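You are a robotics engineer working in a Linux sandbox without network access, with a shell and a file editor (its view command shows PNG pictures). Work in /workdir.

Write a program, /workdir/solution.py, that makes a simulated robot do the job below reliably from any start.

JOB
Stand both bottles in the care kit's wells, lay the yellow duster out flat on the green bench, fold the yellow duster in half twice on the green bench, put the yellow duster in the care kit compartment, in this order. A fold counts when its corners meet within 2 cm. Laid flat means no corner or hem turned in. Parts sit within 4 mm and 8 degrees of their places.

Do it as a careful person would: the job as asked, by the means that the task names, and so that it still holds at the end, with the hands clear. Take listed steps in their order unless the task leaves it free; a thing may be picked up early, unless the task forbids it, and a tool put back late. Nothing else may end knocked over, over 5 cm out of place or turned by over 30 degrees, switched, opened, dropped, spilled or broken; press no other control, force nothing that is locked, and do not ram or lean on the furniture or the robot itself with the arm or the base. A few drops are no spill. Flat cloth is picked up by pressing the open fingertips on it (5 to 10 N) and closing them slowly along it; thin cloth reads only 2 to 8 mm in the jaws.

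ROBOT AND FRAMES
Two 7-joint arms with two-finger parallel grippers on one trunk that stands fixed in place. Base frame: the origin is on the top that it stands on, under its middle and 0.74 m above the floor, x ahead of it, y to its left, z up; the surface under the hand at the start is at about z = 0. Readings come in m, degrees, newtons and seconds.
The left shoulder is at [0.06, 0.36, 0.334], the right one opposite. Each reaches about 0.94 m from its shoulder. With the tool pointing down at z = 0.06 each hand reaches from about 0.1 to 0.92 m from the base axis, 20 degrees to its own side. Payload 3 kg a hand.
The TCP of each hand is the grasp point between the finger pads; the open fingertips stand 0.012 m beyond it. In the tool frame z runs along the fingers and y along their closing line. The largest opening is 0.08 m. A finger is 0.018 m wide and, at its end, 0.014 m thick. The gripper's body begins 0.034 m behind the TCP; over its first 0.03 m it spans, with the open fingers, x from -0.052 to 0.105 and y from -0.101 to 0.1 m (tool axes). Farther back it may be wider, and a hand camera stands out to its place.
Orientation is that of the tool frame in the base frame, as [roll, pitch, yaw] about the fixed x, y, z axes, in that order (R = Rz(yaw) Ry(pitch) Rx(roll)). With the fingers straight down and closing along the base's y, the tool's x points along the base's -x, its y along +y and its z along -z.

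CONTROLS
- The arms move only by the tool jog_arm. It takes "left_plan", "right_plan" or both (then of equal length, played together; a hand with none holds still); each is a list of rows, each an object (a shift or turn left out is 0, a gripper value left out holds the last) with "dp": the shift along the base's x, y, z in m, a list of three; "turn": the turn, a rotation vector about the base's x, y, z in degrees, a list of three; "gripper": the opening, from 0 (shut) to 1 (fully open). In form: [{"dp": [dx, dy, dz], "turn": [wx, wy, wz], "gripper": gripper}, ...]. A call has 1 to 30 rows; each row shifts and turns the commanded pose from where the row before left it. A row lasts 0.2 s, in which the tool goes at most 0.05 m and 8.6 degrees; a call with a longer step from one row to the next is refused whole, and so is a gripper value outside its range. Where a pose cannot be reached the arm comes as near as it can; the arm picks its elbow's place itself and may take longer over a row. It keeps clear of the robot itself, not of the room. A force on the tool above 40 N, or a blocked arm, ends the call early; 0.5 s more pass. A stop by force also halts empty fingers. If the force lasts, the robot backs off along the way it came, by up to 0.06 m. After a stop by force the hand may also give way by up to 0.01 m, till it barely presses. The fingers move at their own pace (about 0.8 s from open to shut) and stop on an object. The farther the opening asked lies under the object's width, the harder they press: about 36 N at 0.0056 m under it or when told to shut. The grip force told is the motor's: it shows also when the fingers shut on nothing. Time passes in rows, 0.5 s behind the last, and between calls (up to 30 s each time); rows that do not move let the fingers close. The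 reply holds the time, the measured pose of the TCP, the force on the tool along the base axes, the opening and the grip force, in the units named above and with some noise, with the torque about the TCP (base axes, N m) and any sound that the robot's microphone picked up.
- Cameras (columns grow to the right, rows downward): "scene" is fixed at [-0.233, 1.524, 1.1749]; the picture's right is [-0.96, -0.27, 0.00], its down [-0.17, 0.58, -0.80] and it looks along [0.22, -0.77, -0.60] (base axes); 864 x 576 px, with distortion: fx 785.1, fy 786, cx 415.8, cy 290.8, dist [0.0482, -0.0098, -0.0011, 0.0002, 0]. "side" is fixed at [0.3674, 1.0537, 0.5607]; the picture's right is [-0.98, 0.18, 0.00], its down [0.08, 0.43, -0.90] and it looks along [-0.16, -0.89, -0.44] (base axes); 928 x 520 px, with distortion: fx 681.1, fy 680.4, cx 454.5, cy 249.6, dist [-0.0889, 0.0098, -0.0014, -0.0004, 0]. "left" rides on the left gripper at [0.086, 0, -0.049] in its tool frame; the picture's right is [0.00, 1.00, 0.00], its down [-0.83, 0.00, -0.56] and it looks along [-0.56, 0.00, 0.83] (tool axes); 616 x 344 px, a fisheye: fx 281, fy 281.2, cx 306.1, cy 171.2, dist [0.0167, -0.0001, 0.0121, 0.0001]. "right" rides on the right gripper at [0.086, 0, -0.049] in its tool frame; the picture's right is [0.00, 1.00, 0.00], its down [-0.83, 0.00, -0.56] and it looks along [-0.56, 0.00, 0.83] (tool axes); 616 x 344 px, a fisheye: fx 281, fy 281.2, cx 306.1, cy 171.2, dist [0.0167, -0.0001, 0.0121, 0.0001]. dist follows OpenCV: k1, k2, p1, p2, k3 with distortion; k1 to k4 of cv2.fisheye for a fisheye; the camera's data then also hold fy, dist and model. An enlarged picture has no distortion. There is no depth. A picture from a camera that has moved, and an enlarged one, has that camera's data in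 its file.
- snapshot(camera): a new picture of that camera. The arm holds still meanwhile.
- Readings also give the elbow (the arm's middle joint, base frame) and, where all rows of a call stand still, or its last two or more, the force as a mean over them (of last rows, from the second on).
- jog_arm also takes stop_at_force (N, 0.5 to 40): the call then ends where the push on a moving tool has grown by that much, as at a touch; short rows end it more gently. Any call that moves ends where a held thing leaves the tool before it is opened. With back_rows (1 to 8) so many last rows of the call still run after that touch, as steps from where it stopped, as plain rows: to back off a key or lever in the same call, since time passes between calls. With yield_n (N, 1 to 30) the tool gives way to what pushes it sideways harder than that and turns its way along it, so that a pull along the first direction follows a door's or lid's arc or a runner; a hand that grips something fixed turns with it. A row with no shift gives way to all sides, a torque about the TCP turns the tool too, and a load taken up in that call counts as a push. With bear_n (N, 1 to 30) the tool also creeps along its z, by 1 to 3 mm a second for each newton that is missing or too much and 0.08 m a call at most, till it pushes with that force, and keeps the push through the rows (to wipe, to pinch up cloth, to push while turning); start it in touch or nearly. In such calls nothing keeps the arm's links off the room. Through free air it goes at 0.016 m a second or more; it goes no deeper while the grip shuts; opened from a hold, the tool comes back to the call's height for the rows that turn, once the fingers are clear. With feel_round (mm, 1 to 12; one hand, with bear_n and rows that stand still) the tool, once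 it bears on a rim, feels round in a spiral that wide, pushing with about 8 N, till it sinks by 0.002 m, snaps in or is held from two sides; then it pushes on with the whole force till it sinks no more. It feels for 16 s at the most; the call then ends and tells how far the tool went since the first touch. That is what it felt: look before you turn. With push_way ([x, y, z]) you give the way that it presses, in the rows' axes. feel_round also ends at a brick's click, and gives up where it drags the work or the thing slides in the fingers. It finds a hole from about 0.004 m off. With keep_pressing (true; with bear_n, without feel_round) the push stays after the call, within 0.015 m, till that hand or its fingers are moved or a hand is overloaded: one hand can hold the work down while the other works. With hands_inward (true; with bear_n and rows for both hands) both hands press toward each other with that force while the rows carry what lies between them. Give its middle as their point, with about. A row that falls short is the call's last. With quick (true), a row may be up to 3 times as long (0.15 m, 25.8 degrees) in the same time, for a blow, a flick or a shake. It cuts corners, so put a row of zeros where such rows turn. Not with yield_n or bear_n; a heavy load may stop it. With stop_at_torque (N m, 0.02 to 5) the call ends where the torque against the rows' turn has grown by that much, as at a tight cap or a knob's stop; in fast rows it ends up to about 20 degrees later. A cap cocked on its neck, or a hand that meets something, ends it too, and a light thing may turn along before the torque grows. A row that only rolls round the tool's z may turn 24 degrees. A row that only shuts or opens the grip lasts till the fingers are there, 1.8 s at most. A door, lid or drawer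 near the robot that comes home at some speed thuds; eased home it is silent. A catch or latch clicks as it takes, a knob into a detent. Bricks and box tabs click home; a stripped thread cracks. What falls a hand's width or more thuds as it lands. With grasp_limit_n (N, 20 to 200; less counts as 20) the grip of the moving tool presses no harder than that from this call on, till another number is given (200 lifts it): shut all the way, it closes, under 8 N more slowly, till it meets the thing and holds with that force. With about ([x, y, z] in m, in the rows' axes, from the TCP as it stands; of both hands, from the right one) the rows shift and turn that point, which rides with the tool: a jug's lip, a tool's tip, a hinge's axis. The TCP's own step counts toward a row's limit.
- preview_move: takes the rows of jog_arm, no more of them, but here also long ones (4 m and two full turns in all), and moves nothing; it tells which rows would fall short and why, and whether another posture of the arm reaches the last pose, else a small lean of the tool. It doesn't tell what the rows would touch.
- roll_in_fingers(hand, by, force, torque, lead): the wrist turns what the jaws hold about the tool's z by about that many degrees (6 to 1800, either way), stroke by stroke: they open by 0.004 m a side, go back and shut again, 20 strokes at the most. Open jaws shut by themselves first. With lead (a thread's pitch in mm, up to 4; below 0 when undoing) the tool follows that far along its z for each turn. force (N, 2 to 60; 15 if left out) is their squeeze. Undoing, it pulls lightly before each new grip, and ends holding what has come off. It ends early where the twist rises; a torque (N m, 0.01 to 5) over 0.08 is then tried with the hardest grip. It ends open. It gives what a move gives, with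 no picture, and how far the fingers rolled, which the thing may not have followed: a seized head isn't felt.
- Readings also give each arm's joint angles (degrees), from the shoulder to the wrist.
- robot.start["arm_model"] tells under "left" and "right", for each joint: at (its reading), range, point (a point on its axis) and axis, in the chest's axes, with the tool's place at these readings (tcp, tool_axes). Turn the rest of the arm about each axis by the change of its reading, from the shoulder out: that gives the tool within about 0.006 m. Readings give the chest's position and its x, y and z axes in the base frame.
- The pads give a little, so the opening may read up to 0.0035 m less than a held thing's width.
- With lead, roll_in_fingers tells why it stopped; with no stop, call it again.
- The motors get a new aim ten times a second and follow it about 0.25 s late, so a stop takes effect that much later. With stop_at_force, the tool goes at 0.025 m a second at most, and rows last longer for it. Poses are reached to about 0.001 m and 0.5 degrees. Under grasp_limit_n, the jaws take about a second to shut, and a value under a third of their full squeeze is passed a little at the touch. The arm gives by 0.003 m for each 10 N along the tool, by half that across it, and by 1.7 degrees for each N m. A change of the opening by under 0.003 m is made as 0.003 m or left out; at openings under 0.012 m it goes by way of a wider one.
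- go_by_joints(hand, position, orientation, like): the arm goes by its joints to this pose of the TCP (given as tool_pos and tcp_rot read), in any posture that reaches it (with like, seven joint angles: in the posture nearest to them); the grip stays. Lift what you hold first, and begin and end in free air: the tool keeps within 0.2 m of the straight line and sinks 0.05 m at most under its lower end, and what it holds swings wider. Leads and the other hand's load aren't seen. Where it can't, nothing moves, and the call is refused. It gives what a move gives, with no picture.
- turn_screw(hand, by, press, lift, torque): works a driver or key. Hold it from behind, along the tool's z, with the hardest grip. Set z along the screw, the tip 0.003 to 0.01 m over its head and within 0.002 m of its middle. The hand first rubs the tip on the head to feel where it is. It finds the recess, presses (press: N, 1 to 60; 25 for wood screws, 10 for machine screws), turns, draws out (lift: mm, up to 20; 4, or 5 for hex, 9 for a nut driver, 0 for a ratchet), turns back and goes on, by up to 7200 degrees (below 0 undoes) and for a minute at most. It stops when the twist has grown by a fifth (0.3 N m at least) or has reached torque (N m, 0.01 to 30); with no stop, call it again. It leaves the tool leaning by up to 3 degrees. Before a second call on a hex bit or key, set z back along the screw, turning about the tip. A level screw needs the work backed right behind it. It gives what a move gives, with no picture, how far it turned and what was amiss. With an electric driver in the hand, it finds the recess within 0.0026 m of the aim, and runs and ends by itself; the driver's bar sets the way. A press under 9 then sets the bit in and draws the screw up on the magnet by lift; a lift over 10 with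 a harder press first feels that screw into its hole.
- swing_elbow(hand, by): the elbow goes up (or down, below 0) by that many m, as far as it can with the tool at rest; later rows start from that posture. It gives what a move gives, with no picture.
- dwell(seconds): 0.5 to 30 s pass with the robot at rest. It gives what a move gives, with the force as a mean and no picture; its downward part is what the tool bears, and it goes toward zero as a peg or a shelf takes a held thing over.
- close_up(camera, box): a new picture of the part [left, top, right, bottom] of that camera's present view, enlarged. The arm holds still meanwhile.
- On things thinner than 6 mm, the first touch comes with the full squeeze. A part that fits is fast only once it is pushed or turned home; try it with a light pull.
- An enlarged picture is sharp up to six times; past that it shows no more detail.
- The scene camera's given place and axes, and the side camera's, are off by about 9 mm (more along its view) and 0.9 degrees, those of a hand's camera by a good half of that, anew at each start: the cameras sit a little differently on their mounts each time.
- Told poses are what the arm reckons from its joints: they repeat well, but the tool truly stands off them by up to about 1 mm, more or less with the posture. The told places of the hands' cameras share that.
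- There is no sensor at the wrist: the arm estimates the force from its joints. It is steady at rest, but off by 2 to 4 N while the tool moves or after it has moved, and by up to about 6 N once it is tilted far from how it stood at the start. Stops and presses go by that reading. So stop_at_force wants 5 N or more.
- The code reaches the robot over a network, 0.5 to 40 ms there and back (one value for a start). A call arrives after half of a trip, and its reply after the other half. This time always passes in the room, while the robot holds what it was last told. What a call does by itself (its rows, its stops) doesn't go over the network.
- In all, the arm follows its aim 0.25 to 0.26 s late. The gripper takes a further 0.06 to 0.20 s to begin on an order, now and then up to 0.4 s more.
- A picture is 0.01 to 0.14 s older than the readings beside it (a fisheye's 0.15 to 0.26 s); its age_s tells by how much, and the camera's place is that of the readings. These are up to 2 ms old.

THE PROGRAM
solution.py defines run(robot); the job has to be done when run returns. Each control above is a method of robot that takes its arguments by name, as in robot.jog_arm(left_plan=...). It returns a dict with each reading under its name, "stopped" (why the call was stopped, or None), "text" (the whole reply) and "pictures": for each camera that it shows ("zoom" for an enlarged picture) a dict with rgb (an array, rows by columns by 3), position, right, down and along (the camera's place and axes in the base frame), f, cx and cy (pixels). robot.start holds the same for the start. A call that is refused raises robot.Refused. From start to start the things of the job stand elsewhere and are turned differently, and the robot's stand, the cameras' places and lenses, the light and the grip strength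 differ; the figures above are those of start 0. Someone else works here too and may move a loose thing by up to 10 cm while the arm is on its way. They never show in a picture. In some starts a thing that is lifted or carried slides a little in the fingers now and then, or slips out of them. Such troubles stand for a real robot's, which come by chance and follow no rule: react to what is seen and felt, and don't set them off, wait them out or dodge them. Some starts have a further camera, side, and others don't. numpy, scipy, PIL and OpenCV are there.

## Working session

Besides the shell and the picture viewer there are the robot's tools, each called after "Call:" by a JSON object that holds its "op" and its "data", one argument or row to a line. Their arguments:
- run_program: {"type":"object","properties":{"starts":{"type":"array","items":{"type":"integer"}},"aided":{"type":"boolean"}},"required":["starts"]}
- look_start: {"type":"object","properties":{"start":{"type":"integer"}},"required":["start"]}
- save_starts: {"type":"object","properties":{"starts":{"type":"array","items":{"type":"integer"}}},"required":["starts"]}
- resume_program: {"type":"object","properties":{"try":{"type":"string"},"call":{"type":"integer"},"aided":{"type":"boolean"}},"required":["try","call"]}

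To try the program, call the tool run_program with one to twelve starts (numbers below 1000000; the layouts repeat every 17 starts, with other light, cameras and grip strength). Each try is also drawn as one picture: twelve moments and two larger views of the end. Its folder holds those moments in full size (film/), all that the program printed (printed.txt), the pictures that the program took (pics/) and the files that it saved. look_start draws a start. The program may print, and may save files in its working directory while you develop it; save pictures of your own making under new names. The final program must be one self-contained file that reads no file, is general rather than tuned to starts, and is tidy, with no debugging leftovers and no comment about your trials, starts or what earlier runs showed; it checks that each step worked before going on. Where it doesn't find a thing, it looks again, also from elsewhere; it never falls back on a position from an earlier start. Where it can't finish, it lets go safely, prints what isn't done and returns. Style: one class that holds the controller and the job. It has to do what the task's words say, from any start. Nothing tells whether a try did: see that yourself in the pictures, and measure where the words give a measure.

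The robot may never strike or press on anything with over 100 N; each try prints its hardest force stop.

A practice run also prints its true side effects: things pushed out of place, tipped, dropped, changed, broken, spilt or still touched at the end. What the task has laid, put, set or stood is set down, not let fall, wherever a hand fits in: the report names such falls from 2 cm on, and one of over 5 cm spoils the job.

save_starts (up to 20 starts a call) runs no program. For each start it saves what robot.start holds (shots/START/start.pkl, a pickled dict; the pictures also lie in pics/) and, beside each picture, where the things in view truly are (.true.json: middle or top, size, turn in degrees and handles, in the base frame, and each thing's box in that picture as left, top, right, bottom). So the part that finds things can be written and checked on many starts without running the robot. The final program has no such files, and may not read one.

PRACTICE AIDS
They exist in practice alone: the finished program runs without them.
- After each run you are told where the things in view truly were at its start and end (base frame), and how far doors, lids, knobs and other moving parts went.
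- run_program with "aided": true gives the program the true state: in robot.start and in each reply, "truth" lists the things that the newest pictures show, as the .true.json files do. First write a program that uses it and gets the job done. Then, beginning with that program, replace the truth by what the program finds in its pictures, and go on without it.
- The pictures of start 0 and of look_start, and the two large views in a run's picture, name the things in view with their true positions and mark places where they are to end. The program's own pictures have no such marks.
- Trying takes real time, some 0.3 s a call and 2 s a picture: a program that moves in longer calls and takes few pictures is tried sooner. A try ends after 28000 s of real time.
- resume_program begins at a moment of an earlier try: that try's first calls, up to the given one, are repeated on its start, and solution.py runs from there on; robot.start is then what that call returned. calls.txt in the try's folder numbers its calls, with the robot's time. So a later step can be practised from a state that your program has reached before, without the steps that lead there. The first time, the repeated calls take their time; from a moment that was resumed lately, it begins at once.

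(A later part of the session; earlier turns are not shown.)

View /workdir/tmp/a.png

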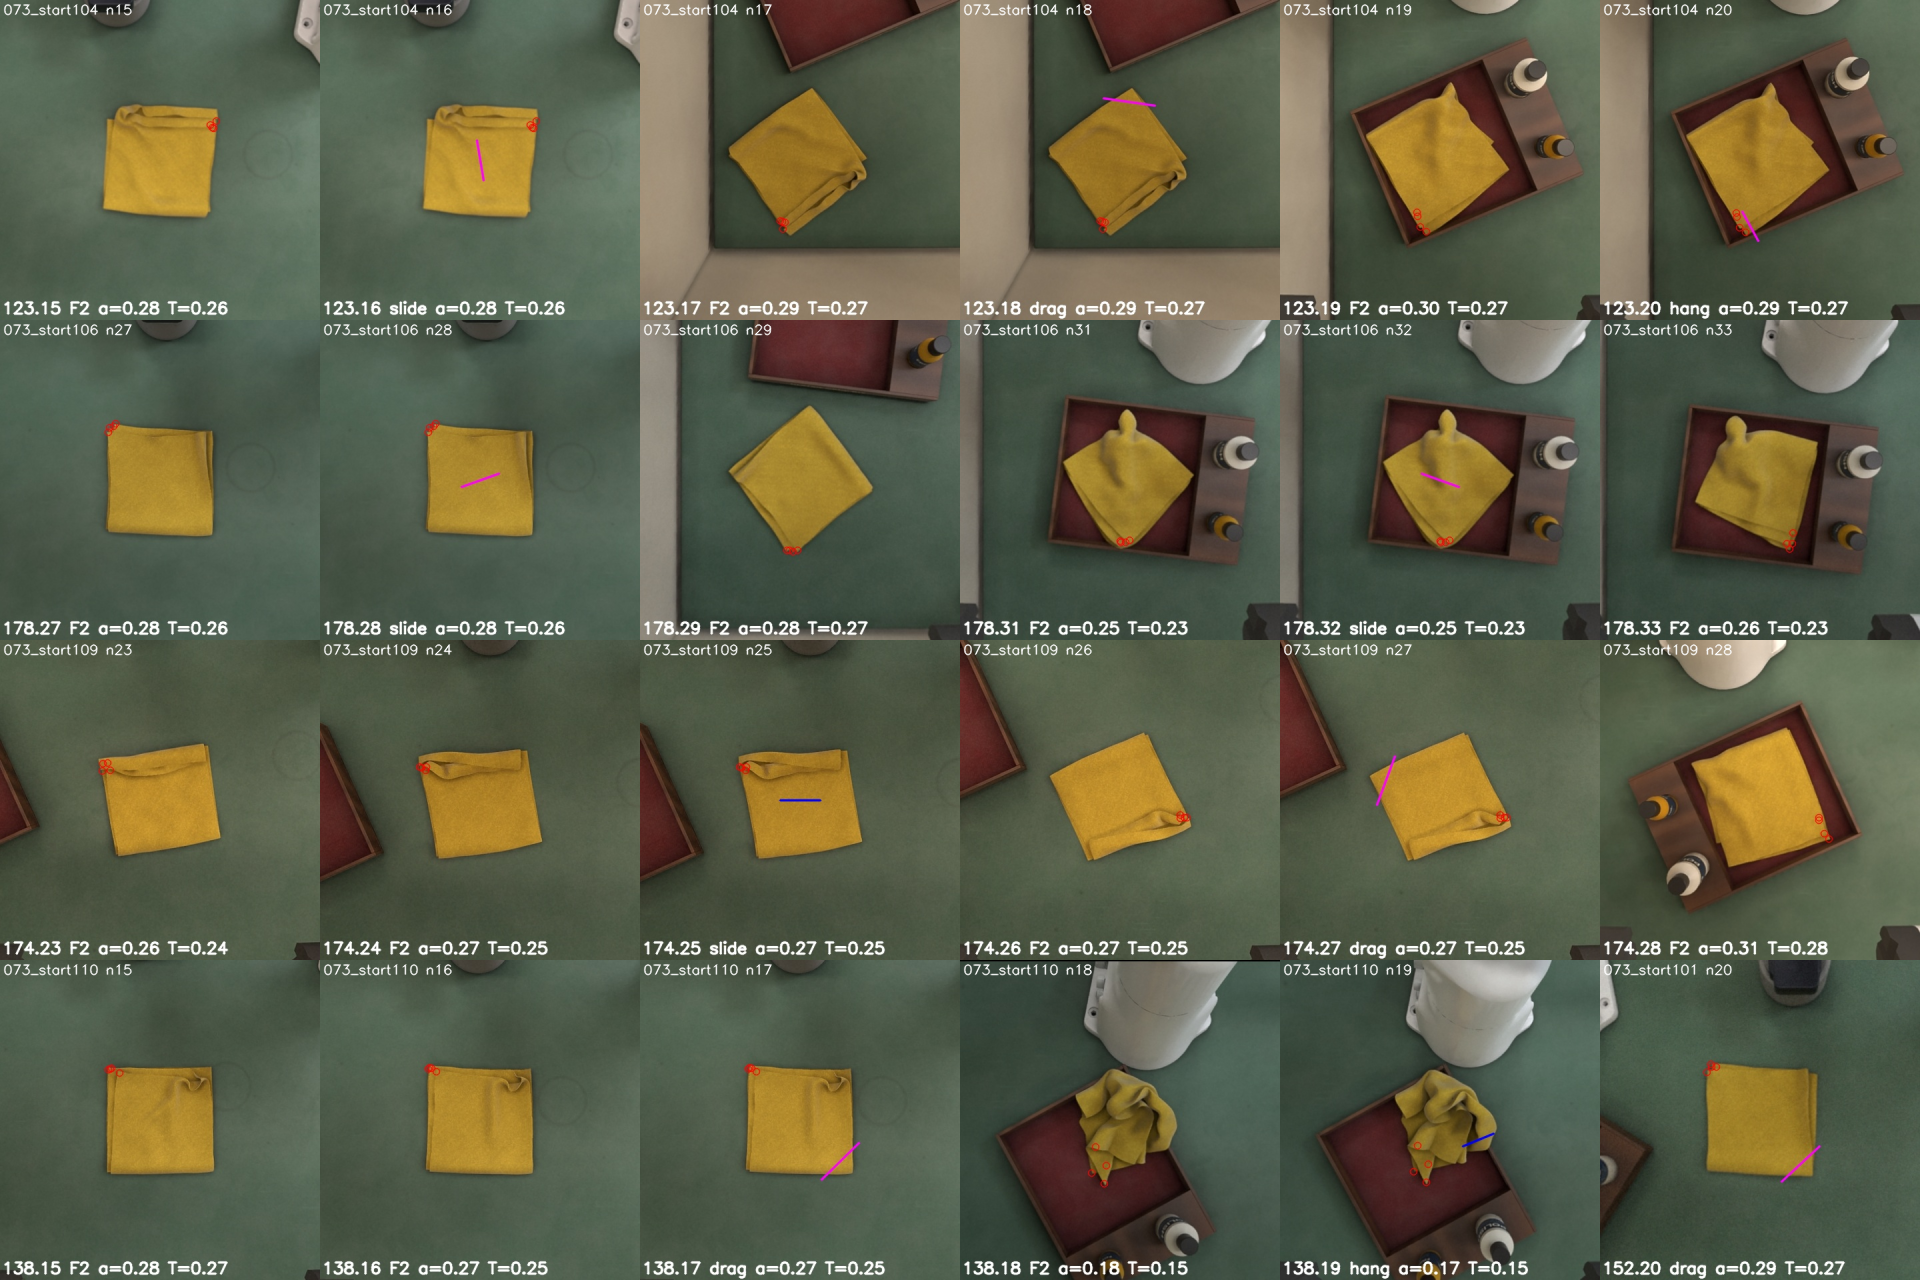

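```bash
cd /workdir && cat dev/e_study_f2.py | head -70; cat dev/e_tmp.py | head -60; cat dev/state_strip.py; cat dev/state.py | head -30; ls runs | tr '\n' ' ' | cut -c1-3000
```

```text
def variant():
    import os, re
    return int(re.search(r'(\d+)_start', os.getcwd()).group(1)) if re.search(r'(\d+)_start', os.getcwd()) else 0

def side(j, tag, save=True, hand=RIGHT):
    j.peeks = getattr(j, 'peeks', 0) + 1
    j.move({h: j.aim[h] for h in HANDS}, {'rows': 1})
    p = j.measured(hand); q = p[:3].copy(); q[2] = q[2] / 2 if q[2] > 0.05 else 0.01
    v = j.picture(hand, q, 330)
    if save: cv2.imwrite(f'g{j.peeks:03d}_{tag}.jpg', v['rgb'][..., ::-1])
    C = np.array(j.robot.truth['yellow duster']['own_corners'])
    D = np.linalg.norm(C[:, None] - C, axis=2).max()
    log('RES side', tag, np.round((C - [p[0], p[1], 0]) * 1000).astype(int).tolist(), round(D * 1000), p[:3], [j.state[h + '_opening'] for h in HANDS], [np.round(j.state[h + '_joint angles'])[[2, 4, 5]] for h in HANDS], round(time.time() - j.robot.t0))

def run(robot):
    j = resumed(robot); j.peeking = False
    V = [dict(w=0.074, o=0.0075, i=0.025, step=0.047, tip=27), dict(w=0.074, o=0.0075, i=0.025, step=0.024, tip=27), dict(w=0.076, o=0.007, i=0.023, step=0.047, tip=12)][(variant() - 41) % 3]
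    log('RES variant', V)
    d = j.see_duster()
    inset, w = V['i'], V['w']
    f = d['frame']; x = f[:, 0].mean(); y0, y1 = np.sort(f[:, 1])[:2].mean(), np.sort(f[:, 1])[2:].mean(); L = d['size'][1]
    poses = {LEFT: pose_of((x, y1 - 0.016), 0.014, -90, -18, 0, w), RIGHT: pose_of((x, y0 + inset), 0.014, 90, -18, 0, w)}
    j.hover(j.above(poses, 0.05))
    pressed = j.press(poses, 0.016, 0.003)
    j.move({h: changed(p, opening=V['o']) for h, p in pressed.items()}, {'rows': 4})
    side(j, 'pinched')
    Lh = (L - w) / 2 + 0.016
    F = np.array([1.0, 0])
    def at(dx, z, tip=V['tip']):
        return {h: tipped(changed(p, xy=p[:2] + [dx, 0], z=z, opening=V['o']), F, tip) for h, p in poses.items()}
    j.move(at(0, 0.04, 5), at(-0.005, 0.09, 15), at(-0.03, Lh + 0.02, 27), {**at(-0.15, Lh + 0.02, 27), 'step': 0.02}, at(-0.15, Lh + 0.012, 27), step=0.012)
    side(j, 'hang')
    j.move(at(-0.015, Lh - 0.018), at(0.02, Lh - 0.045), at(0.065, 0.048, 27), {**at(0.078, 0.038, 27), 'step': 0.01}, step=V['step'])
    side(j, 'laid')
    ends = {h: j.aim[h] for h in HANDS}
    j.move({h: changed(p, opening=0.024) for h, p in ends.items()}, {'rows': 2},
           {**{h: changed(p, xy=p[:2] + F * 0.045, z=p[2], opening=0.024) for h, p in ends.items()}, 'step': 0.01})
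    side(j, 'opened')
    j.move({h: tipped(changed(j.aim[h], z=0.12), F, -10) for h in HANDS})
    j.duster_place = np.array([x + 0.04, (y0 + y1) / 2])
    j.see_duster()
    report(j, 'F2')
def carry_in(self, packet, closed):
    tip = max(packet['frame'], key=lambda corner: corner @ closed)
    closed = unit(tip - packet['middle'])
    pose = pose_of(tip - BEAK * closed, 0.014, bearing(closed), opening=0.078)
    stops = [(0.255, 0.25), (0.255, 0.235), (0.185, 0.2), (0.125, 0.145), (0.075, 0.08), (0.035, 0.04), (0, 0.022)]
    ways = []
    for angle in range(0, 360, 15):
        forward, outward = -heading(angle + self.kit[2]), heading(angle)
        ahead = min(0.085, *((COMPARTMENT_HALF - 0.03) / np.maximum(np.abs(outward), 0.01)))
        path = self.path_to(self.on_kit(COMPARTMENT_MIDDLE - ahead * outward), forward, stops)
        turn = wrapped(bearing(forward) - bearing(closed))
        track, = self.carry_tracks([pose], turn, path, None)
        track[1:, 6] = 0.03
        if abs(wrapped(angle)) >= 45:
            ways.append((abs(wrapped(angle - 45, 90)) / 10 + abs(turn) / 120 + 8 * max(outward[0], 0), [track], [0]))
    cost, index, legs = self.plan_tracks(ways, 0.02)
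    log('RES carry', cost, 45 + 15 * index, ways[index][0], [l for l in legs])
    self.note('carry', legs[0], cost)
    if self.travel(self.above(legs[0], 0.045)) and self.pinch(legs[0], 0.012, depth=0.0):
        legs = shut(legs)
        self.move({**legs[1], 'step': 0.012}, legs[2], {**legs[3], 'step': 0.025}, step=0.02)
        self.peeking = True; self.glance('hang')
        self.move(*legs[4:6], {'rows': 3}, step=0.025); self.glance('over')
        self.move(*legs[6:9], quick=True, step=0.1)
        self.move(*legs[9:], step=0.015)
        self.duster_place = self.on_kit(COMPARTMENT_MIDDLE)
    self.drop_cloth()

def run(robot):
    j = resumed(robot)
    d = j.see_duster(); C = report(j, 'before')
    carry_in(j, d, unit(d['middle'] - C[:, :2].mean(axis=0)))
    d = j.see_duster(); report(j, 'PUT'); log('RES overhang', j.overhang_of(d))

def resumed(robot):
    import zlib, base64
    S = pickle.loads(zlib.decompress(base64.b64decode("eJzt3X9sE9cdAHA752B+NsBYxbqKCxNdo05Q2NYJodKX4mhesZK1rGio7Rry48KZOXbwD6UJ0DMbIWTcxo88VmDThES7LV0VNq1a9wNhq9M2Rjs2oBMgoHVaMQZdV6OxkpYQ73747HN857uz70yWfr9/RD6/976f9+69u7NDuIs69lb/xibEZlzDEt/0hjF7pz/S3tG1qLElEKQWtUd8YW9TMNjUhdnpjUGqJeAPhYORljDux2ylUBOzTn+rWKUfe2w92GVvxr14Fa7x2D1ED6Yr2crWcFcHxTepaFuK+7aLpQRrfxA3NDSsTHEh/PDYwri5zzW3d/DC93cGTiNXdd2rB58eij009Uz/jTda45grZp3NgXDYR4Uw3+VZXZTPF+isDnh91eL7mHbQTr4b9BSpExXcxqw+18yDB77zZn3Fn9H7oQ8vrtyTiPHp3CjcPeQenLNxG2Y/0Ul7w1R1R8DnDdHa6aZeP/l+3YnX0IGrD11ZveedsekibGVnk88XwnQFOynU0uRrCnJ7gL4jdx/Qs/P3gGvypC17XTt8lxHextWi76MXuib//r81T+189VJMeIvrrKMtSCn0rv7Y4R4BiSyR7+hNSjt6xbHDNggICAgICAgICAgICAgICAgICAgICAgICAgICIiPedhTqYSZ+VLpiMrec6ZSwyakdqbGREJWWJVKjZhgkGONpPkGAsMcg7TIkC/WIg2nEQMVZ5DJ3O08Q56U0W845DlHc8uYQkZKv0Hm5IwXNlLZMrsBA0XlXctpReQRsj4QBgwmkdNsZ35e5cVbZcTIbaYR2YWFDBiyZqS2kV0UjBEj2wxpG5lJ56dcr2GXrRVGhxFN1yWMGVIzm1Z+PuLpuk4DBpFtZtdjJIozEtmX+o0qY4a0ePOu3kohVSb5jVG1rLnhNGhIK92gITXTcQhmdw8yYMiumMYNnfMhM0g9htR1xoBBZpshPYZ0xOYMStuQmjEGDHvOoDRC1jV9RlSoS+gx7HnNdB3m0lnBqW2QCs10HebSga7DYFSbacawrJMFDaVmug4PaS0ho8aIwv5TjVHZjihk2NWbaUc020kDhryZdsRtmfVhxJA1045kdu6MGAmb7ikXEyNtY2yfR2x6z1Z8xDN9NGLwE6Kb4JY6WYwxrPcIzI1CRlEJwbDM0H0sgFEWgwRDt4HAGFcGA4ZuwyTidhtmXaIKGYz1hmnDKGAw1hvmDUPdQGDoNkgwxpVh1gc4MMwxynG+AkO/ofuXL2CUxdD5e1wwJpCh8qn9VhmMBJoYRpw002BumxEt4hps2CjiPGbYKOKbqLqBbqPBgJEXJBglGnFTDeWTxkQxEqYe57fPGC7is4Th31+Zev0ox+/IJoph3pcDMP5fjImydskyGEwZDNOIj4HBgAEGGGCAkQnTCDDAAAMMMMAAAwwwwAADDDDAAAMMMMAAAww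wwBifxkT529rb+Pe7YIABBhhggAEGGGCAAQYYYIABBhhggAEGGGCAAQYYYIABBhhggFE+Q7yrkaXGqPiv8JYaSfHON5YaUfF/yltp8LmdFhv8swoIi43hdBorDeGpPYy1RoJPg6w14mUwonwasgxGlbWGkMZpqTFaNoMowdhFahkjJRojx2z23gLll2OSYS/a0KrBT0OJhvhsL0b1ZoojfOphKU9xRlSoMVf1BtPD/HkqY6SKMTIPtiJVKiT4c0j6QWZMcUbmGX4FDLJEI/MsQrUbVcX5otKMhJYR5YvStZBFho0/h2SMotZVXMMYlRukdQZRohHVMPi1bZeMqgIGM04MlXsyCceoZDgLrKtSDemJnoUMdSJrqNwja7hcBkpm6pTBKG3t6jHsJa6rgsawOYbKusoxbBYeH6R0JbPmfJVrMKUZKuMQklZJqYszMtdBtfu75RioKCPzmUHNiJZuZBqp3W8vLjfI0gzbqO3LG95SMaRTSKmGymB4g5SMKhMMhf+ZkDDbUKgpGlGx2GmNkTTdYPIqjMgNorjP7VoGnxVZbKQEI26tEZUZdjMMhQoJ3khYayRlhs2aY5C/EuoxGL2G0olxVPZlzbapdEPxBC83ZpZuKF5wo5wxrJK5CINUqhI310DKBjn+jdyHWysaUV2GYlMxchuTCjU+4JeCtqHUNB3JnIqO/Ar828SYakqh/Blw9OapVU/GNXpzVkwQz8s5NireGrzx5k+nPVz7sEN8w54/BDGEg3Du1n8ssTlW2NDLP6vTzK0e935vczKqVFBXSlYICAgICAgICAiICRc4jJtZggoG8WZcwzp8VFsY0w7a6bH1YHpKL16Fazx2zyRuY1afa/G1525M83rXxK7c/MnvqB0L0dTE8WV0d3fs0g9nTu75ZzBGJ4YW/HX6VvSfNT94ZuD4kzEhe2XQu44ulPW5P3Ze8D1xd+yuR7779V+da4n95fyyfS/6liPi7P3uhvrHUe2K2td/GepGmz5567F987YJWSNsZTPlb6H5btN1+bkJbuMOtqLti7hvu/geQc9uaGhYyX/tEH54bFyaPtf0jsgDRxPJ1UfnHeiv5TPTnlKy7bpefXTtC91HHfv31or9JJq87Wq9dKbzLtXKu3R98p0rM++5gDrmDLqHup9Hvf+2HTqx+CzKnc1ltdKrjUK9l5HaiHi5g8sr1k4gvvacwTOxLwhxekzeBYp5I6yjpak9JFs5/KvJHYGQN+wN+BVmnNA73rlbHH/YuaRzCNXt8F2+OfALVL91xlcP47+jwiuKz9/DtV7ouvvdt7+0Mib2OYlGBq6dqm+uFdejozXQqdY5vvGi1PxbH0Suoj2vMV+Jba5HDzac3P3U6FCabvIF/OsKtJZqSzssnU2k7W3YXbthl1DAVrQ8w22F5u/n4gC31cVtUW1CcLuI39rQL8wG12NvSGm4DtGsPhVodJ741G4kDvuuWPSV2m+9/aft0na65+2BVsqHWWebN0RTXRTmxrKOagxhNzr+9ANo03u7WSK4rhnXr7HX0xUeohdHpB2tZ1r5sd/qvX7+zJbT6MW1j6+69+DF2EfPrj8S7n/D0KQ9kZm0ps+vXnzfwNf0Tdorzcy55V1X0zO9FvGT4PpI76RJtdNzFk1nE2j6R+Nxyl5f/+yH5z9zkn5JNl0RtsLbij0z2MpwMBKmxePS39TOtZvRRfl8gc7q1kgoTAUxO6mF8oeDFP4GrnGjc/uF8bjRweb6U9cGRtxorfiCYp0tgaCfCob4ikLdE+fu7P1cxXQ3OvLebjr48/lutI3ffuS3VE5x7IUtkxZcvP/TbhTuHnIPztkoFg8dj397tn+fO/Zjx9z+8JH1bvRoWhKLuZc3L7dzycXRuRH70uQln73SRVHcmAIdjd048xY7jVsQjWO7N/Ruz7xfP/Yvd+xQWMgxBjjBZf3bpbVc8Q2hp2OLi+09xU7xealQY6CD8nNdTBw6M3V5x/ORyKL/AaeUccU=")))
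    spy = Spy(robot); spy.id = S['id']
    spy.start = dict(robot.start, pictures={h: dict(c, rgb=np.zeros(c['rgb'], np.uint8)) for h, c in S['cams'].items()})
    spy.start['arm_model'] = {'left': {'at': [21.49, 3.76, 6.22, 120.98, -0.49, 55.3, 28.04], 'range': [[-164.0, 164.0], [-99.0, 99.0], [-164.0, 164.0], [6.0, 174.0], [-164.0, 164.0], [-33.0, 179.0], [-209.0, 119.0]], 'point': [[0.06, 0.36, 0.0], [0.06, 0.36, 0.0], [0.0793, 0.3524, 0.3154], [0.1521, 0.3141, 0.31], [0.4727, 0.1446, 0.1592], [0.4727, 0.1446, 0.1592], [0.5505, 0.1034, 0.0521]], 'axis': [[0.0, 0.0, -1.0], [0.3664, 0.9305, 0.0], [-0.061, 0.024, -0.9979], [0.4647, 0.8854, -0.0071], [-0.726, 0.3856, 0.5694], [0.469, 0.8832, -0.0001], [0.0001, 0.0, 1.0]], 'slides': [False, False, False, False, False, False, False], 'tcp': [0.5504, 0.1034, -0.0479], 'tool_axes': [[-1.0, -0.0011, 0.0001], [-0.0011, 1.0, 0.0], [-0.0001, 0.0, -1.0]]}, 'right': {'at': [-0.47, -16.19, 0.28, 142.95, 0.09, 53.21, -0.3], 'range': [[-164.0, 164.0], [-99.0, 99.0], [-164.0, 164.0], [6.0, 174.0], [-164.0, 164.0], [-33.0, 179.0], [-209.0, 119.0]], 'point': [[0.06, -0.36, 0.0], [0.06, -0.36, 0.0], [-0.0281, -0.3593, 0.3035], [0.0511, -0.3595, 0.3265], [0.4081, -0.361, 0.1628], [0.4081, -0.361, 0.1628], [0.4962, -0.3614, 0.0558]], 'axis': [[0.0, 0.0, 1.0], [0.0083, 1.0, 0.0], [-0.2789, 0.0023, 0.9603], [0.0035, 1.0, -0.0014], [0.8011, -0.0037, -0.5985], [0.0044, 1.0, -0.0002], [0.0005, -0.0002, -1.0]], 'slides': [False, False, False, False, False, False, False], 'tcp': [0.4962, -0.3614, -0.0442], 'tool_axes': [[-1.0, -0.0009, -0.0005], [-0.0009, 1.0, -0.0002], [0.0005, -0.0002, -1.0]]}}
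    j = Job(spy)
    j.kit, j.bottles, j.walls, j.camera_error, j.bench_colour, j.aim = S['kit'], S['bottles'], S['walls'], S['err'], S['bench'], S['aim']
    j.free = np.unpackbits(S['free'])[:450 * 800].reshape(450, 800)
    j.free = cv2.morphologyEx(j.free, cv2.MORPH_CLOSE, disc(14))
    j.room = cv2.distanceTransform(j.free.astype(np.uint8), cv2.DIST_L2, 5) * MAP_CELL
    j.duster_place = np.mean(S['truth']['own_corners'], axis=0)[:2]
    return j

def resumed(robot):
    import zlib, base64
    S = pickle.loads(zlib.decompress(base64.b64decode("eJzt3X1sE+cZAPDzR+JAGeEjbFDRXbpVVdQBBQ1tKR17IwL1hEdWkIoYow1OcuFMHTv1R0OgcC4bkHRXAeKglFa0HVOnTVO6rXRlVcFmpYWxqasKU7oWWoNUWMsG3tZ2Lgr27sMX+85n+7Vz5wbzPH9Evrvnnt977/ve+SzBXci6+8whQoyNXANredAV4Ngve4Jd3b2zWtu9PmpWV9AdcDl9Pmcvx45r9VHtXo8/4Au2B7hdHFslZnKszdMhpeziHMQWrtnUxm3jlnENDpPDsoWjq9iqjkBvNyXsYu5s5Pr7pK0W1vQdrqWlZXGSD/GPgwhwbf3NUzf9dHb99lsG0QNfp++8tupM+CeXlh46P66+ieM3s7Y2byDgpvyc0OSJvZTb7e2p97rc9dJ6jrbSNqEZ9Bi5EWZ+YWJ/8wSrmaw5dfYs6vvsxXv2734/LJSzo8D6c/aBug1bOXZyD+0KUPXdXrfLTxcu13D+gUN0zVm045M5XHjjO+pyQbaqx+l2+znazFb7251up4/vAXq8sg/oSdk90FyzavsfP21YdRFxW/ks+g56ZnPNNOvy8TN/92FYXMU31trpozRat+TEC1tEJDgns6Mf0eroBSdeICAgICAgICAgICAgICAgICAgICAgICAgvqhgkhkR17umuGjKJJIJXQE+IsIai8JIjpxQNjpqiKEsGBNW2Yw14uUyavUec6UxJKwi9TZs2QWRsYbY+YzehrLzkyH1bNbDUHa+cIJYjDbiWUemv5FQD7k01XQ1khHVcBhhJMP5jNIu9VmGOjINS2nDU1uMIZxMRhiZnQMGvlFbmkGOBmNIlVyCgcpgMIWMzJMOlWYUIko2QsOf1FdAjUgniweNSVii6Y+FjYiyQZiGLT0fC54eqfu6dIMwjdr0XCELG6oG4RrpRKawoWwQ7rWdTI9jYSKpbBC+EUl9wphWSWWDcA0k/QYgsKZVUtmg4g1bofpCKBqEb8jzEWPqlmgww/MRy5AbZDPQUCTjGuk5T+IYcnI5DLIIw5TORDiGIhnfkM9dBsdQJOc1hk/phNCvIUMM5ekWkVZiEfIJogA1o1ZjN6xLiTx5LcUaMY1jyxlDmckhbCOusS53iMlkYYPUaBqpLpYjxLqoWEOaHgymERGSMz0sQ0rFJMTRk+d+EUaUwJ5WUs/KY5fPQMrd4gT+kIuFmeKNRPaqPBFLH3MRBj+OWDcMqYjKh5HXYFR7DWHPXGUUY5QaN4KhEwGGPkYxJ9yNbmBfx8Eoi4F5KwUGUcz9ARjlMEgwsA0ExqgyGDCwDb0IMHQxdLtNrBgj93CUw9DtNrFijNxjrtttYsUYucejHIZut4k3gEGCMaoMBAa2wYAxqgzdiMo39LuFA0MPQ7/bRDD0MPS7Tax8Q7/bxMo3yAoxUBkMpgyGfkTlGwwYo8rQjwADjMozGDBGlaEfAcb1YjBg3HCGfgQY14vBgAEGGDkN/QgwwEgHAwYYYIChg6EfUfkGAwYYYIABBhhgXPeGfkTlGwwYYIABBhhggAEGGCVE7ufcgZEVYIABxhdqVMq1BIwbz6iUc7BSjEqZV2CAAQYYYIABBhhgXEdGotD7P3QwYoXeK6ODEZL+N76hBiE9HcFIQ6htK4NhMtgQX4JhsBFPlTHSiJXBiAplkLFGRChDGmuEhDK1ZTBsxhpEMcYzOYpczv/MGbFM3ndOpo0hrUf97GWeJfL/Q5dEUUb2450SJ/J36BCS33WDacSzS4VSSSiHEbXJhqlUY/h9dih+JmRuyzZCpuH3beEZsayXv4RUuerDSQi7F2VE1TVi6lz1/IoJbFyuU5IRUeeqJ0VUuIbEijEi6vFQd1XW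HI4I1xCDjVCGgfAMdVfkS5YNm/y6LRLPUJ/nBQ1COPeKMqLqaYNnRKRNtcYY0g3JqDNihQ3ldummJ2XY8Az147YMMOIFDdXkVhgWvO9BZW9jGky0KEMdWbmqEyieaZhKM0LqXFVnGmKochUGoYuRlSkaSP6WGbmhdfujNJiSjEg+YNiQ359pjDGkMFBJxvD3eY7nOIoGKb8/szQj/Qpc7e0JhUGO0Gj8q1FGxk6mv9jvzk4IZRq1IzW0MyNExjAYZER1N1B+w2aMERPXltGwlPZ7sJAxJK4N6WhkZyYyDZMxRlJ3QyMhlGEQOhhaDxyOCkYklfBIKYayYVpGLNOYMHJD6wI/lPkW8NyBbWh9USUEIzoSY0iRqPllWA4jpK+h+YUb1dfQ/MKNYRkI2yA1jVoMQ2vPVMSVmVoDEkv/IMwT2s8Rjgu0qoFaA8KnkAUJwjxl0/hfxepMBFEzd9IY4tGxC156+uBRgviemQipUvua6qf1Tb94+LJ/P1/+rgtzjs1Wp0BAQEBAQEBAQEBAXHfBBbg21kL5fNxGroG1uqnOAEdbaZuD2MLRY7Zxy7gGh8lRzS9M7G+e3TFl7j8e3ukM9wRnLK+2rA7/KHKfndm3Bg1O/ucT5sP3o+8+MfnWZ30bULxxz5yBfwXCYvUqn2sNna/qwolbN784+CDavODYD7/S5Q/vW7rzf7+pW4eWXX1q4mlyLXIv/tn26Svo8H9o18mLry9HQtUgW9VGedppodn0wuzaFn5hPGvunMv190nrLPSklpaWxcLvJfGPg+DL9DePixwlj+zoajpyYcqeJqEy7dCutpLPfWvelCP3rlt2ZIZ5b5PUCovT1ZWrDTbp+Bq7nyYWBle/h6b+OHLyuUXPo22XiQNvzn4HKUdiXpP8aUPdgP3c+oMoV2vkulJ2FAnZdQOD4W+KcUpV9zbNukHW2u7s8meMuvCpptvrdwVcXo/GaMk92lioR6fW3vTS873Hz6IP3/rae59vegVNdr526hvU31D+2SDU38jvffyVQ49Xx5aHpTbH0Mzm6ZfOf2ueNJesHd6eXI0Tdn65jfn7/N6P0dVNa18N7FqBrjQusvs+P5einW6vZ02eveXsFIlS1STa1MnZmx7aIbaKNbev45f8tz7Jxz5+qZdfojrF4LtIWHpolzgafItdfq3DtUpm/dveVtub03amzJvDoZebNp8/3icvp1re5e2g3Bxr63T5aaqX4vhjWUO1+jk7esM6dVfg1bWsxbemjVuywrSENjss27ig3NE4wyoc++Bc4ejfRfNnnN534RZ+Mh377SzPAdxB4z6rbt37/fuGB00axHvwBm3CirsOnnj449ROy9HKT//w7mPXcAdNzpY67A6UqibS9J7ROGTHB+rWn7MP0D/PGK4ga3Z1cA6CrQr4ggFaOi89zi5+vy/1Um63t6e+I+gPUD6OrW6nPAEfxd3PNdjR6Wv//f2i5/5sR3uFWbDpqh3d27bk7X//cohibe1en4fy+YVEMff1rx5aemkLaUev7X60+razd9pRn7QTJW4+PnZ+94HBsfbw0ds/Wnf62id2tDpVStz8weM/+ODujpX28GFBPHk0LYmb3+cL3vzMETv607cdb/ziyv703hR/TN7u1vX8kbO/rplz+0e97E38hGhVNy93BUNbT7Fj3C7K3+rtpjx8E69IdYLBWf8H0ldEjQ==")))
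    spy = Spy(robot); spy.id = S['id']
    spy.start = dict(robot.start, pictures={h: dict(c, rgb=np.zeros(c['rgb'], np.uint8)) for h, c in S['cams'].items()})
    spy.start['arm_model'] = {'left': {'at': [21.49, 3.76, 6.22, 120.98, -0.49, 55.3, 28.04], 'range': [[-164.0, 164.0], [-99.0, 99.0], [-164.0, 164.0], [6.0, 174.0], [-164.0, 164.0], [-33.0, 179.0], [-209.0, 119.0]], 'point': [[0.06, 0.36, 0.0], [0.06, 0.36, 0.0], [0.0793, 0.3524, 0.3154], [0.1521, 0.3141, 0.31], [0.4727, 0.1446, 0.1592], [0.4727, 0.1446, 0.1592], [0.5505, 0.1034, 0.0521]], 'axis': [[0.0, 0.0, -1.0], [0.3664, 0.9305, 0.0], [-0.061, 0.024, -0.9979], [0.4647, 0.8854, -0.0071], [-0.726, 0.3856, 0.5694], [0.469, 0.8832, -0.0001], [0.0001, 0.0, 1.0]], 'slides': [False, False, False, False, False, False, False], 'tcp': [0.5504, 0.1034, -0.0479], 'tool_axes': [[-1.0, -0.0011, 0.0001], [-0.0011, 1.0, 0.0], [-0.0001, 0.0, -1.0]]}, 'right': {'at': [-0.47, -16.19, 0.28, 142.95, 0.09, 53.21, -0.3], 'range': [[-164.0, 164.0], [-99.0, 99.0], [-164.0, 164.0], [6.0, 174.0], [-164.0, 164.0], [-33.0, 179.0], [-209.0, 119.0]], 'point': [[0.06, -0.36, 0.0], [0.06, -0.36, 0.0], [-0.0281, -0.3593, 0.3035], [0.0511, -0.3595, 0.3265], [0.4081, -0.361, 0.1628], [0.4081, -0.361, 0.1628], [0.4962, -0.3614, 0.0558]], 'axis': [[0.0, 0.0, 1.0], [0.0083, 1.0, 0.0], [-0.2789, 0.0023, 0.9603], [0.0035, 1.0, -0.0014], [0.8011, -0.0037, -0.5985], [0.0044, 1.0, -0.0002], [0.0005, -0.0002, -1.0]], 'slides': [False, False, False, False, False, False, False], 'tcp': [0.4962, -0.3614, -0.0442], 'tool_axes': [[-1.0, -0.0009, -0.0005], [-0.0009, 1.0, -0.0002], [0.0005, -0.0002, -1.0]]}}
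    j = Job(spy)
    j.kit, j.bottles, j.walls, j.camera_error, j.bench_colour, j.aim = S['kit'], S['bottles'], S['walls'], S['err'], S['bench'], S['aim']
    j.free = np.unpackbits(S['free'])[:450 * 800].reshape(450, 800)
    j.free = cv2.morphologyEx(j.free, cv2.MORPH_CLOSE, disc(14))
    j.room = cv2.distanceTransform(j.free.astype(np.uint8), cv2.DIST_L2, 5) * MAP_CELL
    j.duster_place = np.mean(S['truth']['own_corners'], axis=0)[:2]
    return j
002_start0 003_start0 003_start10 003_start13 003_start5 004_start0 004_start13 004_start3 004_start4 004_start5 004_start6 004_start8 004_start9 005_start13 006_start13 007_start13 008_start13 009_start0 009_start1 009_start12 009_start15 009_start2 009_start3 009_start4 009_start5 009_start6 009_start7 009_start8 009_start9 010_start0 010_start11 010_start13 010_start14 010_start15 010_start16 010_start3 010_start4 010_start5 010_start6 010_start8 010_start9 011_start0 011_start1 011_start11 011_start14 011_start15 011_start2 011_start3 011_start4 011_start5 011_start6 011_start7 011_start9 012_start0 012_start1 012_start11 012_start12 012_start14 012_start2 012_start3 012_start4 012_start5 012_start6 012_start7 012_start9 013_start0 013_start1 013_start11 013_start13 013_start14 013_start2 013_start3 013_start4 013_start5 013_start6 013_start7 013_start9 014_start13 015_start13 016_start13 017_start0 017_start1 017_start10 017_start11 017_start12 017_start15 017_start16 017_start3 017_start4 017_start5 017_start6 017_start8 018_start13 019_start13 020_start13 021_start13 022_start13 023_start13 024_start13 025_start13 026_start13 027_start13 028_start13 029_start13 030_start13 031_start13 032_start13 033_start13 034_start13 035_start13 036_start13 037_start13 038_start13 039_start13 040_start13 041_start13 042_start13 043_start13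 044_start13 045_start13 046_start13 047_start13 048_start13 049_start13 050_start13 051_start13 052_start13 053_start13 054_start13 055_start13 056_start13 057_start13 058_start13 059_start13 060_start13 061_start13 062_start13 063_start13 064_start13 065_start0 065_start1 065_start12 065_start15 065_start2 065_start3 065_start4 065_start5 065_start6 065_start7 065_start8 065_start9 066_start0 067_start13 068_start0 068_start1 068_start10 068_start11 068_start14 068_start15 068_start2 068_start3 068_start4 068_start7 068_start8 068_start9 069_start13 070_start13 071_start13 072_start13 073_start100 073_start101 073_start102 073_start103 073_start104 073_start105 073_start106 073_start107 073_start108 073_start109 073_start110 073_start111 
```

```bash
cd /workdir && cat src/10_math.py; sed -n 90,140p dev/debug.py
```

```text
def unit(vectors):
    return np.asarray(vectors, float) / np.maximum(np.linalg.norm(vectors, axis=-1, keepdims=True), 1e-9)


def dot(one, other):
    return np.sum(one * other, axis=-1)


def angle_between(one, other):
    return np.degrees(np.arccos(np.clip(dot(one, other), -1, 1)))


def heading(degrees):
    return np.array([np.cos(np.radians(degrees)), np.sin(np.radians(degrees))])


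def bearing(vector):
    return float(np.degrees(np.arctan2(vector[1], vector[0])))


def across(vector):
    return np.array([-vector[1], vector[0]])


def wrapped(degrees, period=360.0):
    return (degrees + period / 2) % period - period / 2


def turned(vectors, degrees):
    """Plane vectors turned about the vertical."""
    along = heading(degrees)
    return np.asarray(vectors, float) @ np.array([along, across(along)])


def raised(points, z):
    """Plane points at height z."""
    points = np.asarray(points, float)
    return np.concatenate([points, np.broadcast_to(z, points.shape[:-1])[..., None]], axis=-1)


def grid(*axes):
    return np.stack(np.meshgrid(*axes, indexing='ij'), axis=-1).reshape(-1, len(axes))


def pose_of(xy, z, yaw=0.0, pitch=0.0, roll=0.0, opening=FULL_OPENING):
    return np.array([xy[0], xy[1], z, yaw, pitch, roll, opening], float)


def changed(pose, xy=None, z=None, yaw=None, pitch=None, roll=None, opening=None):
    pose = np.array(pose, float)
    for place, value in zip((slice(0, 2), 2, 3, 4, 5, 6), (xy, z, yaw, pitch, roll, opening)):
        if value is not None:
            pose[..., place] = value
    return pose


def shut(legs):
    return [{hand: changed(pose, opening=0.0) for hand, pose in leg.items()} for leg in legs]


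def rotation_of(pose):
    yaw, pitch, roll = np.moveaxis(pose[..., 3:6], -1, 0)
    turn = Rotation.from_rotvec(np.stack([0 * yaw, 0 * yaw, yaw], axis=-1), degrees=True)
    return turn * Rotation.from_rotvec(np.stack([-roll, pitch, 0 * yaw], axis=-1), degrees=True) * FINGERS_DOWN


def oriented(pose, rotation):
    """The pose with this orientation, and a yaw close to its own."""
    up = -rotation.apply([0, 0, 1])
    lean = unit(up[:2]) * np.degrees(np.arccos(np.clip(up[2], -1, 1)))
    upright = rotation_of(pose_of((0, 0), 0, 0, *lean)).inv() * rotation
    yaw = pose[3] + wrapped(-upright.as_rotvec(degrees=True)[2] - pose[3])
    return changed(pose, None, None, yaw, *turned(lean, -yaw))


def tipped(pose, toward, degrees):
    """The pose turned about its TCP so that the wrist goes toward a direction in the plane."""
    return oriented(pose, Rotation.from_rotvec(raised(across(toward), 0.0) * degrees, degrees=True) * rotation_of(pose))


def drawn_back(pose, distance):
    """The pose moved back along the fingers."""
    pose = np.array(pose, float)
    pose[..., :3] -= distance * rotation_of(pose).apply([0, 0, 1])
    return pose


def shoulder_of(hand):
    return np.array([0.06, 0.36 * SIDE[hand], 0.334])


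def enclosing_balls(hand, places, axes, openings, wrist, elbow):
    """Balls (x, y, z, radius) that enclose an arm in each of several postures."""
    local = np.repeat(HAND_BALLS[None, :, :3], len(places), axis=0)
    local[:, :2, 1] = np.outer(openings / 2 + 0.006, [-1, 1])
    links = [wrist + (elbow - wrist) * share for share in np.linspace(0, 1, 6)] + [(elbow + shoulder_of(hand)) / 2]
    centres = np.concatenate([places[:, None] + local @ axes.transpose(0, 2, 1), np.stack(links, axis=1)], axis=1)
    radii = np.concatenate([HAND_BALLS[:, 3], LINK_RADII])
    return np.concatenate([centres, np.broadcast_to(radii[:, None], centres.shape[:2] + (1,))], axis=2)


def arm_balls(hand, poses):
    """The arm's balls at each pose with the elbow up, how far (about m) its joints are from trouble,
    and by how many degrees its forearm is twisted."""
    poses = np.atleast_2d(poses)
    axes, shoulder = rotation_of(poses).as_matrix(), shoulder_of(hand)
    fingers = axes[:, :, 2]
    top = poses[:, :3] - HAND_LENGTH * fingers
    forearm = unit(top - shoulder - [0, 0, UPPER_ARM])
    for _ in range(3):
        hinge = unit(np.cross(forearm, fingers))
        wrist = top + WRIST_OFFSET * np.cross(hinge, fingers)
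        span, line = np.linalg.norm(wrist - shoulder, axis=1, keepdims=True), unit(wrist - shoulder)
        normal = unit(np.cross([0, 0, 1], line))
        foot = (UPPER_ARM ** 2 - FOREARM ** 2 + span ** 2) / (2 * span)
        elbow = shoulder + foot * line + np.sqrt(np.maximum(UPPER_ARM ** 2 - foot ** 2, 0)) * np.cross(line, normal)
        forearm = unit(wrist - elbow + FOREARM_KINK * np.cross(normal, wrist - elbow))
    rough = poses[:, 3] - np.degrees(np.arctan2(line[:, 1], line[:, 0]))
    turn = np.degrees(np.arctan2(dot(hinge, -axes[:, :, 0]), dot(hinge, axes[:, :, 1])))
    turn, bend = SIDE[hand] * (rough + wrapped(turn - rough)), angle_between(forearm, fingers)
    twist = angle_between(hinge, normal)
    degrees = np.min([turn + 195, 105 - turn, bend - 14, 165 - bend, 115 - twist], axis=0)
    slack = np.min([span[:, 0] - SPAN_RANGE[0], SPAN_RANGE[1] - span[:, 0], degrees / 500], axis=0)
    return enclosing_balls(hand, poses[:, :3], axes, poses[:, 6], wrist, elbow), slack, twist


def ball_gap(one, other):
    """The least distance between two sets of balls, for each pose."""
    apart = np.linalg.norm(one[..., :, None, :3] - other[..., None, :, :3], axis=-1)
    return (apart - one[..., :, None, 3] - other[..., None, :, 3]).min(axis=(-2, -1))


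def rays_of(view, pixels):
    """Directions, in the camera's axes, in which these pixels look."""
    pixels = np.asarray(pixels, float).reshape(-1, 2)
    flat = (pixels - [view['cx'], view['cy']]) / [view['f'], view.get('fy', view['f'])]
    if view.get('model') == 'fisheye':
        flat = cv2.fisheye.undistortPoints(flat[None], np.eye(3), np.array(view['dist'], float))[0]
    rays = np.column_stack([flat, np.ones(len(flat))])
    return rays / np.linalg.norm(rays, axis=1, keepdims=True)


def pixels_of(view, points):
    """Where points of the base frame show in a picture."""
    local = (np.asarray(points, float) - view['place']) @ view['axes']
    flat = local[..., :2] / np.maximum(local[..., 2:], 1e-3)
    if view.get('model') == 'fisheye':
        radius = np.maximum(np.linalg.norm(flat, axis=-1, keepdims=True), 1e-9)
        angle = np.arctan(radius)
        flat = flat / radius * angle * np.polyval([*view['dist'][3::-1], 1.0], angle ** 2)
    return flat * [view['f'], view.get('fy', view['f'])] + [view['cx'], view['cy']]


def on_level(view, pixels, z):
    """The points (x, y) at height z that these pixels show."""
    rays = rays_of(view, pixels) @ view['axes'].T
    reach = (z - view['place'][2]) / np.minimum(rays[:, 2:], -1e-3)
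    return view['place'][:2] + rays[:, :2] * reach


def top_view(view, image, origin, shape, cell, z=0.0, fill=0.0):
    """An image of this view redrawn from above at height z: rows along x, columns along y."""
    x, y = np.meshgrid(*(origin[i] + cell * np.arange(shape[i]) for i in (0, 1)), indexing='ij')
    pixels = pixels_of(view, np.dstack([x, y, np.full_like(x, z)])).astype(np.float32)
    return cv2.remap(image.astype(np.float32), pixels[..., 0], pixels[..., 1], cv2.INTER_LINEAR,
                     borderValue=(fill,) * 4)


def disc(radius):
    return cv2.getStructuringElement(cv2.MORPH_ELLIPSE, (2 * radius + 1, 2 * radius + 1))


def blurred(image, sigma):
    return cv2.GaussianBlur(image.astype(np.float32), (0, 0), sigma)


def peak_of(scores):
    """Row and column of the highest score, to a fraction of a cell; None if it lies on the rim."""
    row, column = np.unravel_index(np.argmax(scores), scores.shape)
    if not (0 < row < scores.shape[0] - 1 and 0 < column < scores.shape[1] - 1):
        return None
    lines = (scores[row - 1:row + 2, column], scores[row, column - 1:column + 2])
    return np.array([row, column]) + [0.5 * (a - c) / min(a - 2 * b + c, -1e-9) for a, b, c in lines]


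def sampled(view, image, points):
    """The image's values at the places where these points show; 0 outside the picture."""
    pixels = pixels_of(view, points).astype(np.float32)
    flat = pixels.reshape(-1, 2)
    values = [cv2.remap(image, part[None, :, 0], part[None, :, 1], cv2.INTER_LINEAR)[0]
              for part in np.array_split(flat, len(flat) // 30000 + 1)]
    return np.concatenate(values).reshape(pixels.shape[:-1] + image.shape[2:])


def edge_strength(view, points, normals, gap):
    """The mean change of colour across an outline; points has the outline on its last but one axis."""
    inner, outer = (sampled(view, view['smooth'], points + side * gap * normals) for side in (-1, 1))
    seen = np.minimum(inner[..., 3], outer[..., 3]) > 0.99
    return np.mean(np.sqrt(np.linalg.norm((inner - outer)[..., :3], axis=-1)) * seen, axis=-1)


def climbed(score, start, steps, reach=3):
    """Searches ever finer grids around start for the values of highest score(candidates, gap)."""
    best = np.array(start, float)
    for scale in (1.0, 0.4, 0.15):
        candidates = best + grid(*[np.arange(-reach, reach + 1) * step * scale for step in steps])
        scores = score(candidates, max(steps[0] * scale, 0.0006))
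        best = candidates[np.argmax(scores)]
    return best, scores.max()
    j.peeks = getattr(j, 'peeks', 0) + 1
    hands = [h for h in HANDS if not j.rests(h)]
    mid = np.mean([j.aim[h][:3] for h in hands], axis=0); mid[2] = mid[2] / 2 + 0.01
    for cam in ('scene',):
        if not hasattr(j, 'fixed'):
            j.fixed = j.robot.snapshot(camera=cam)['pictures'][cam]
        c = j.fixed
        p = pixels_of(dict(c, place=np.array(c['position']), axes=np.array([c['right'], c['down'], c['along']]).T), mid)
        r = 0.2 * c['f'] / np.linalg.norm(mid - c['position'])
        p = np.clip(p, r + 1, np.array(c['rgb'].shape[1::-1]) - r - 1)
        v = j.robot.close_up(camera=cam, box=[int(p[0] - r), int(p[1] - 0.75 * r), int(p[0] + r), int(p[1] + 0.75 * r)])['pictures']['zoom']
        cv2.imwrite(f'g{j.peeks:03d}_{tag}.jpg', cv2.resize(v['rgb'][..., ::-1], (480, 360), interpolation=cv2.INTER_AREA))
    log('RES glance', j.peeks, tag, j.robot.truth['yellow duster']['own_corners'], [j.state[h + '_opening'] for h in hands], [j.aim[h][:3] for h in hands])
Job.glance = glance
```

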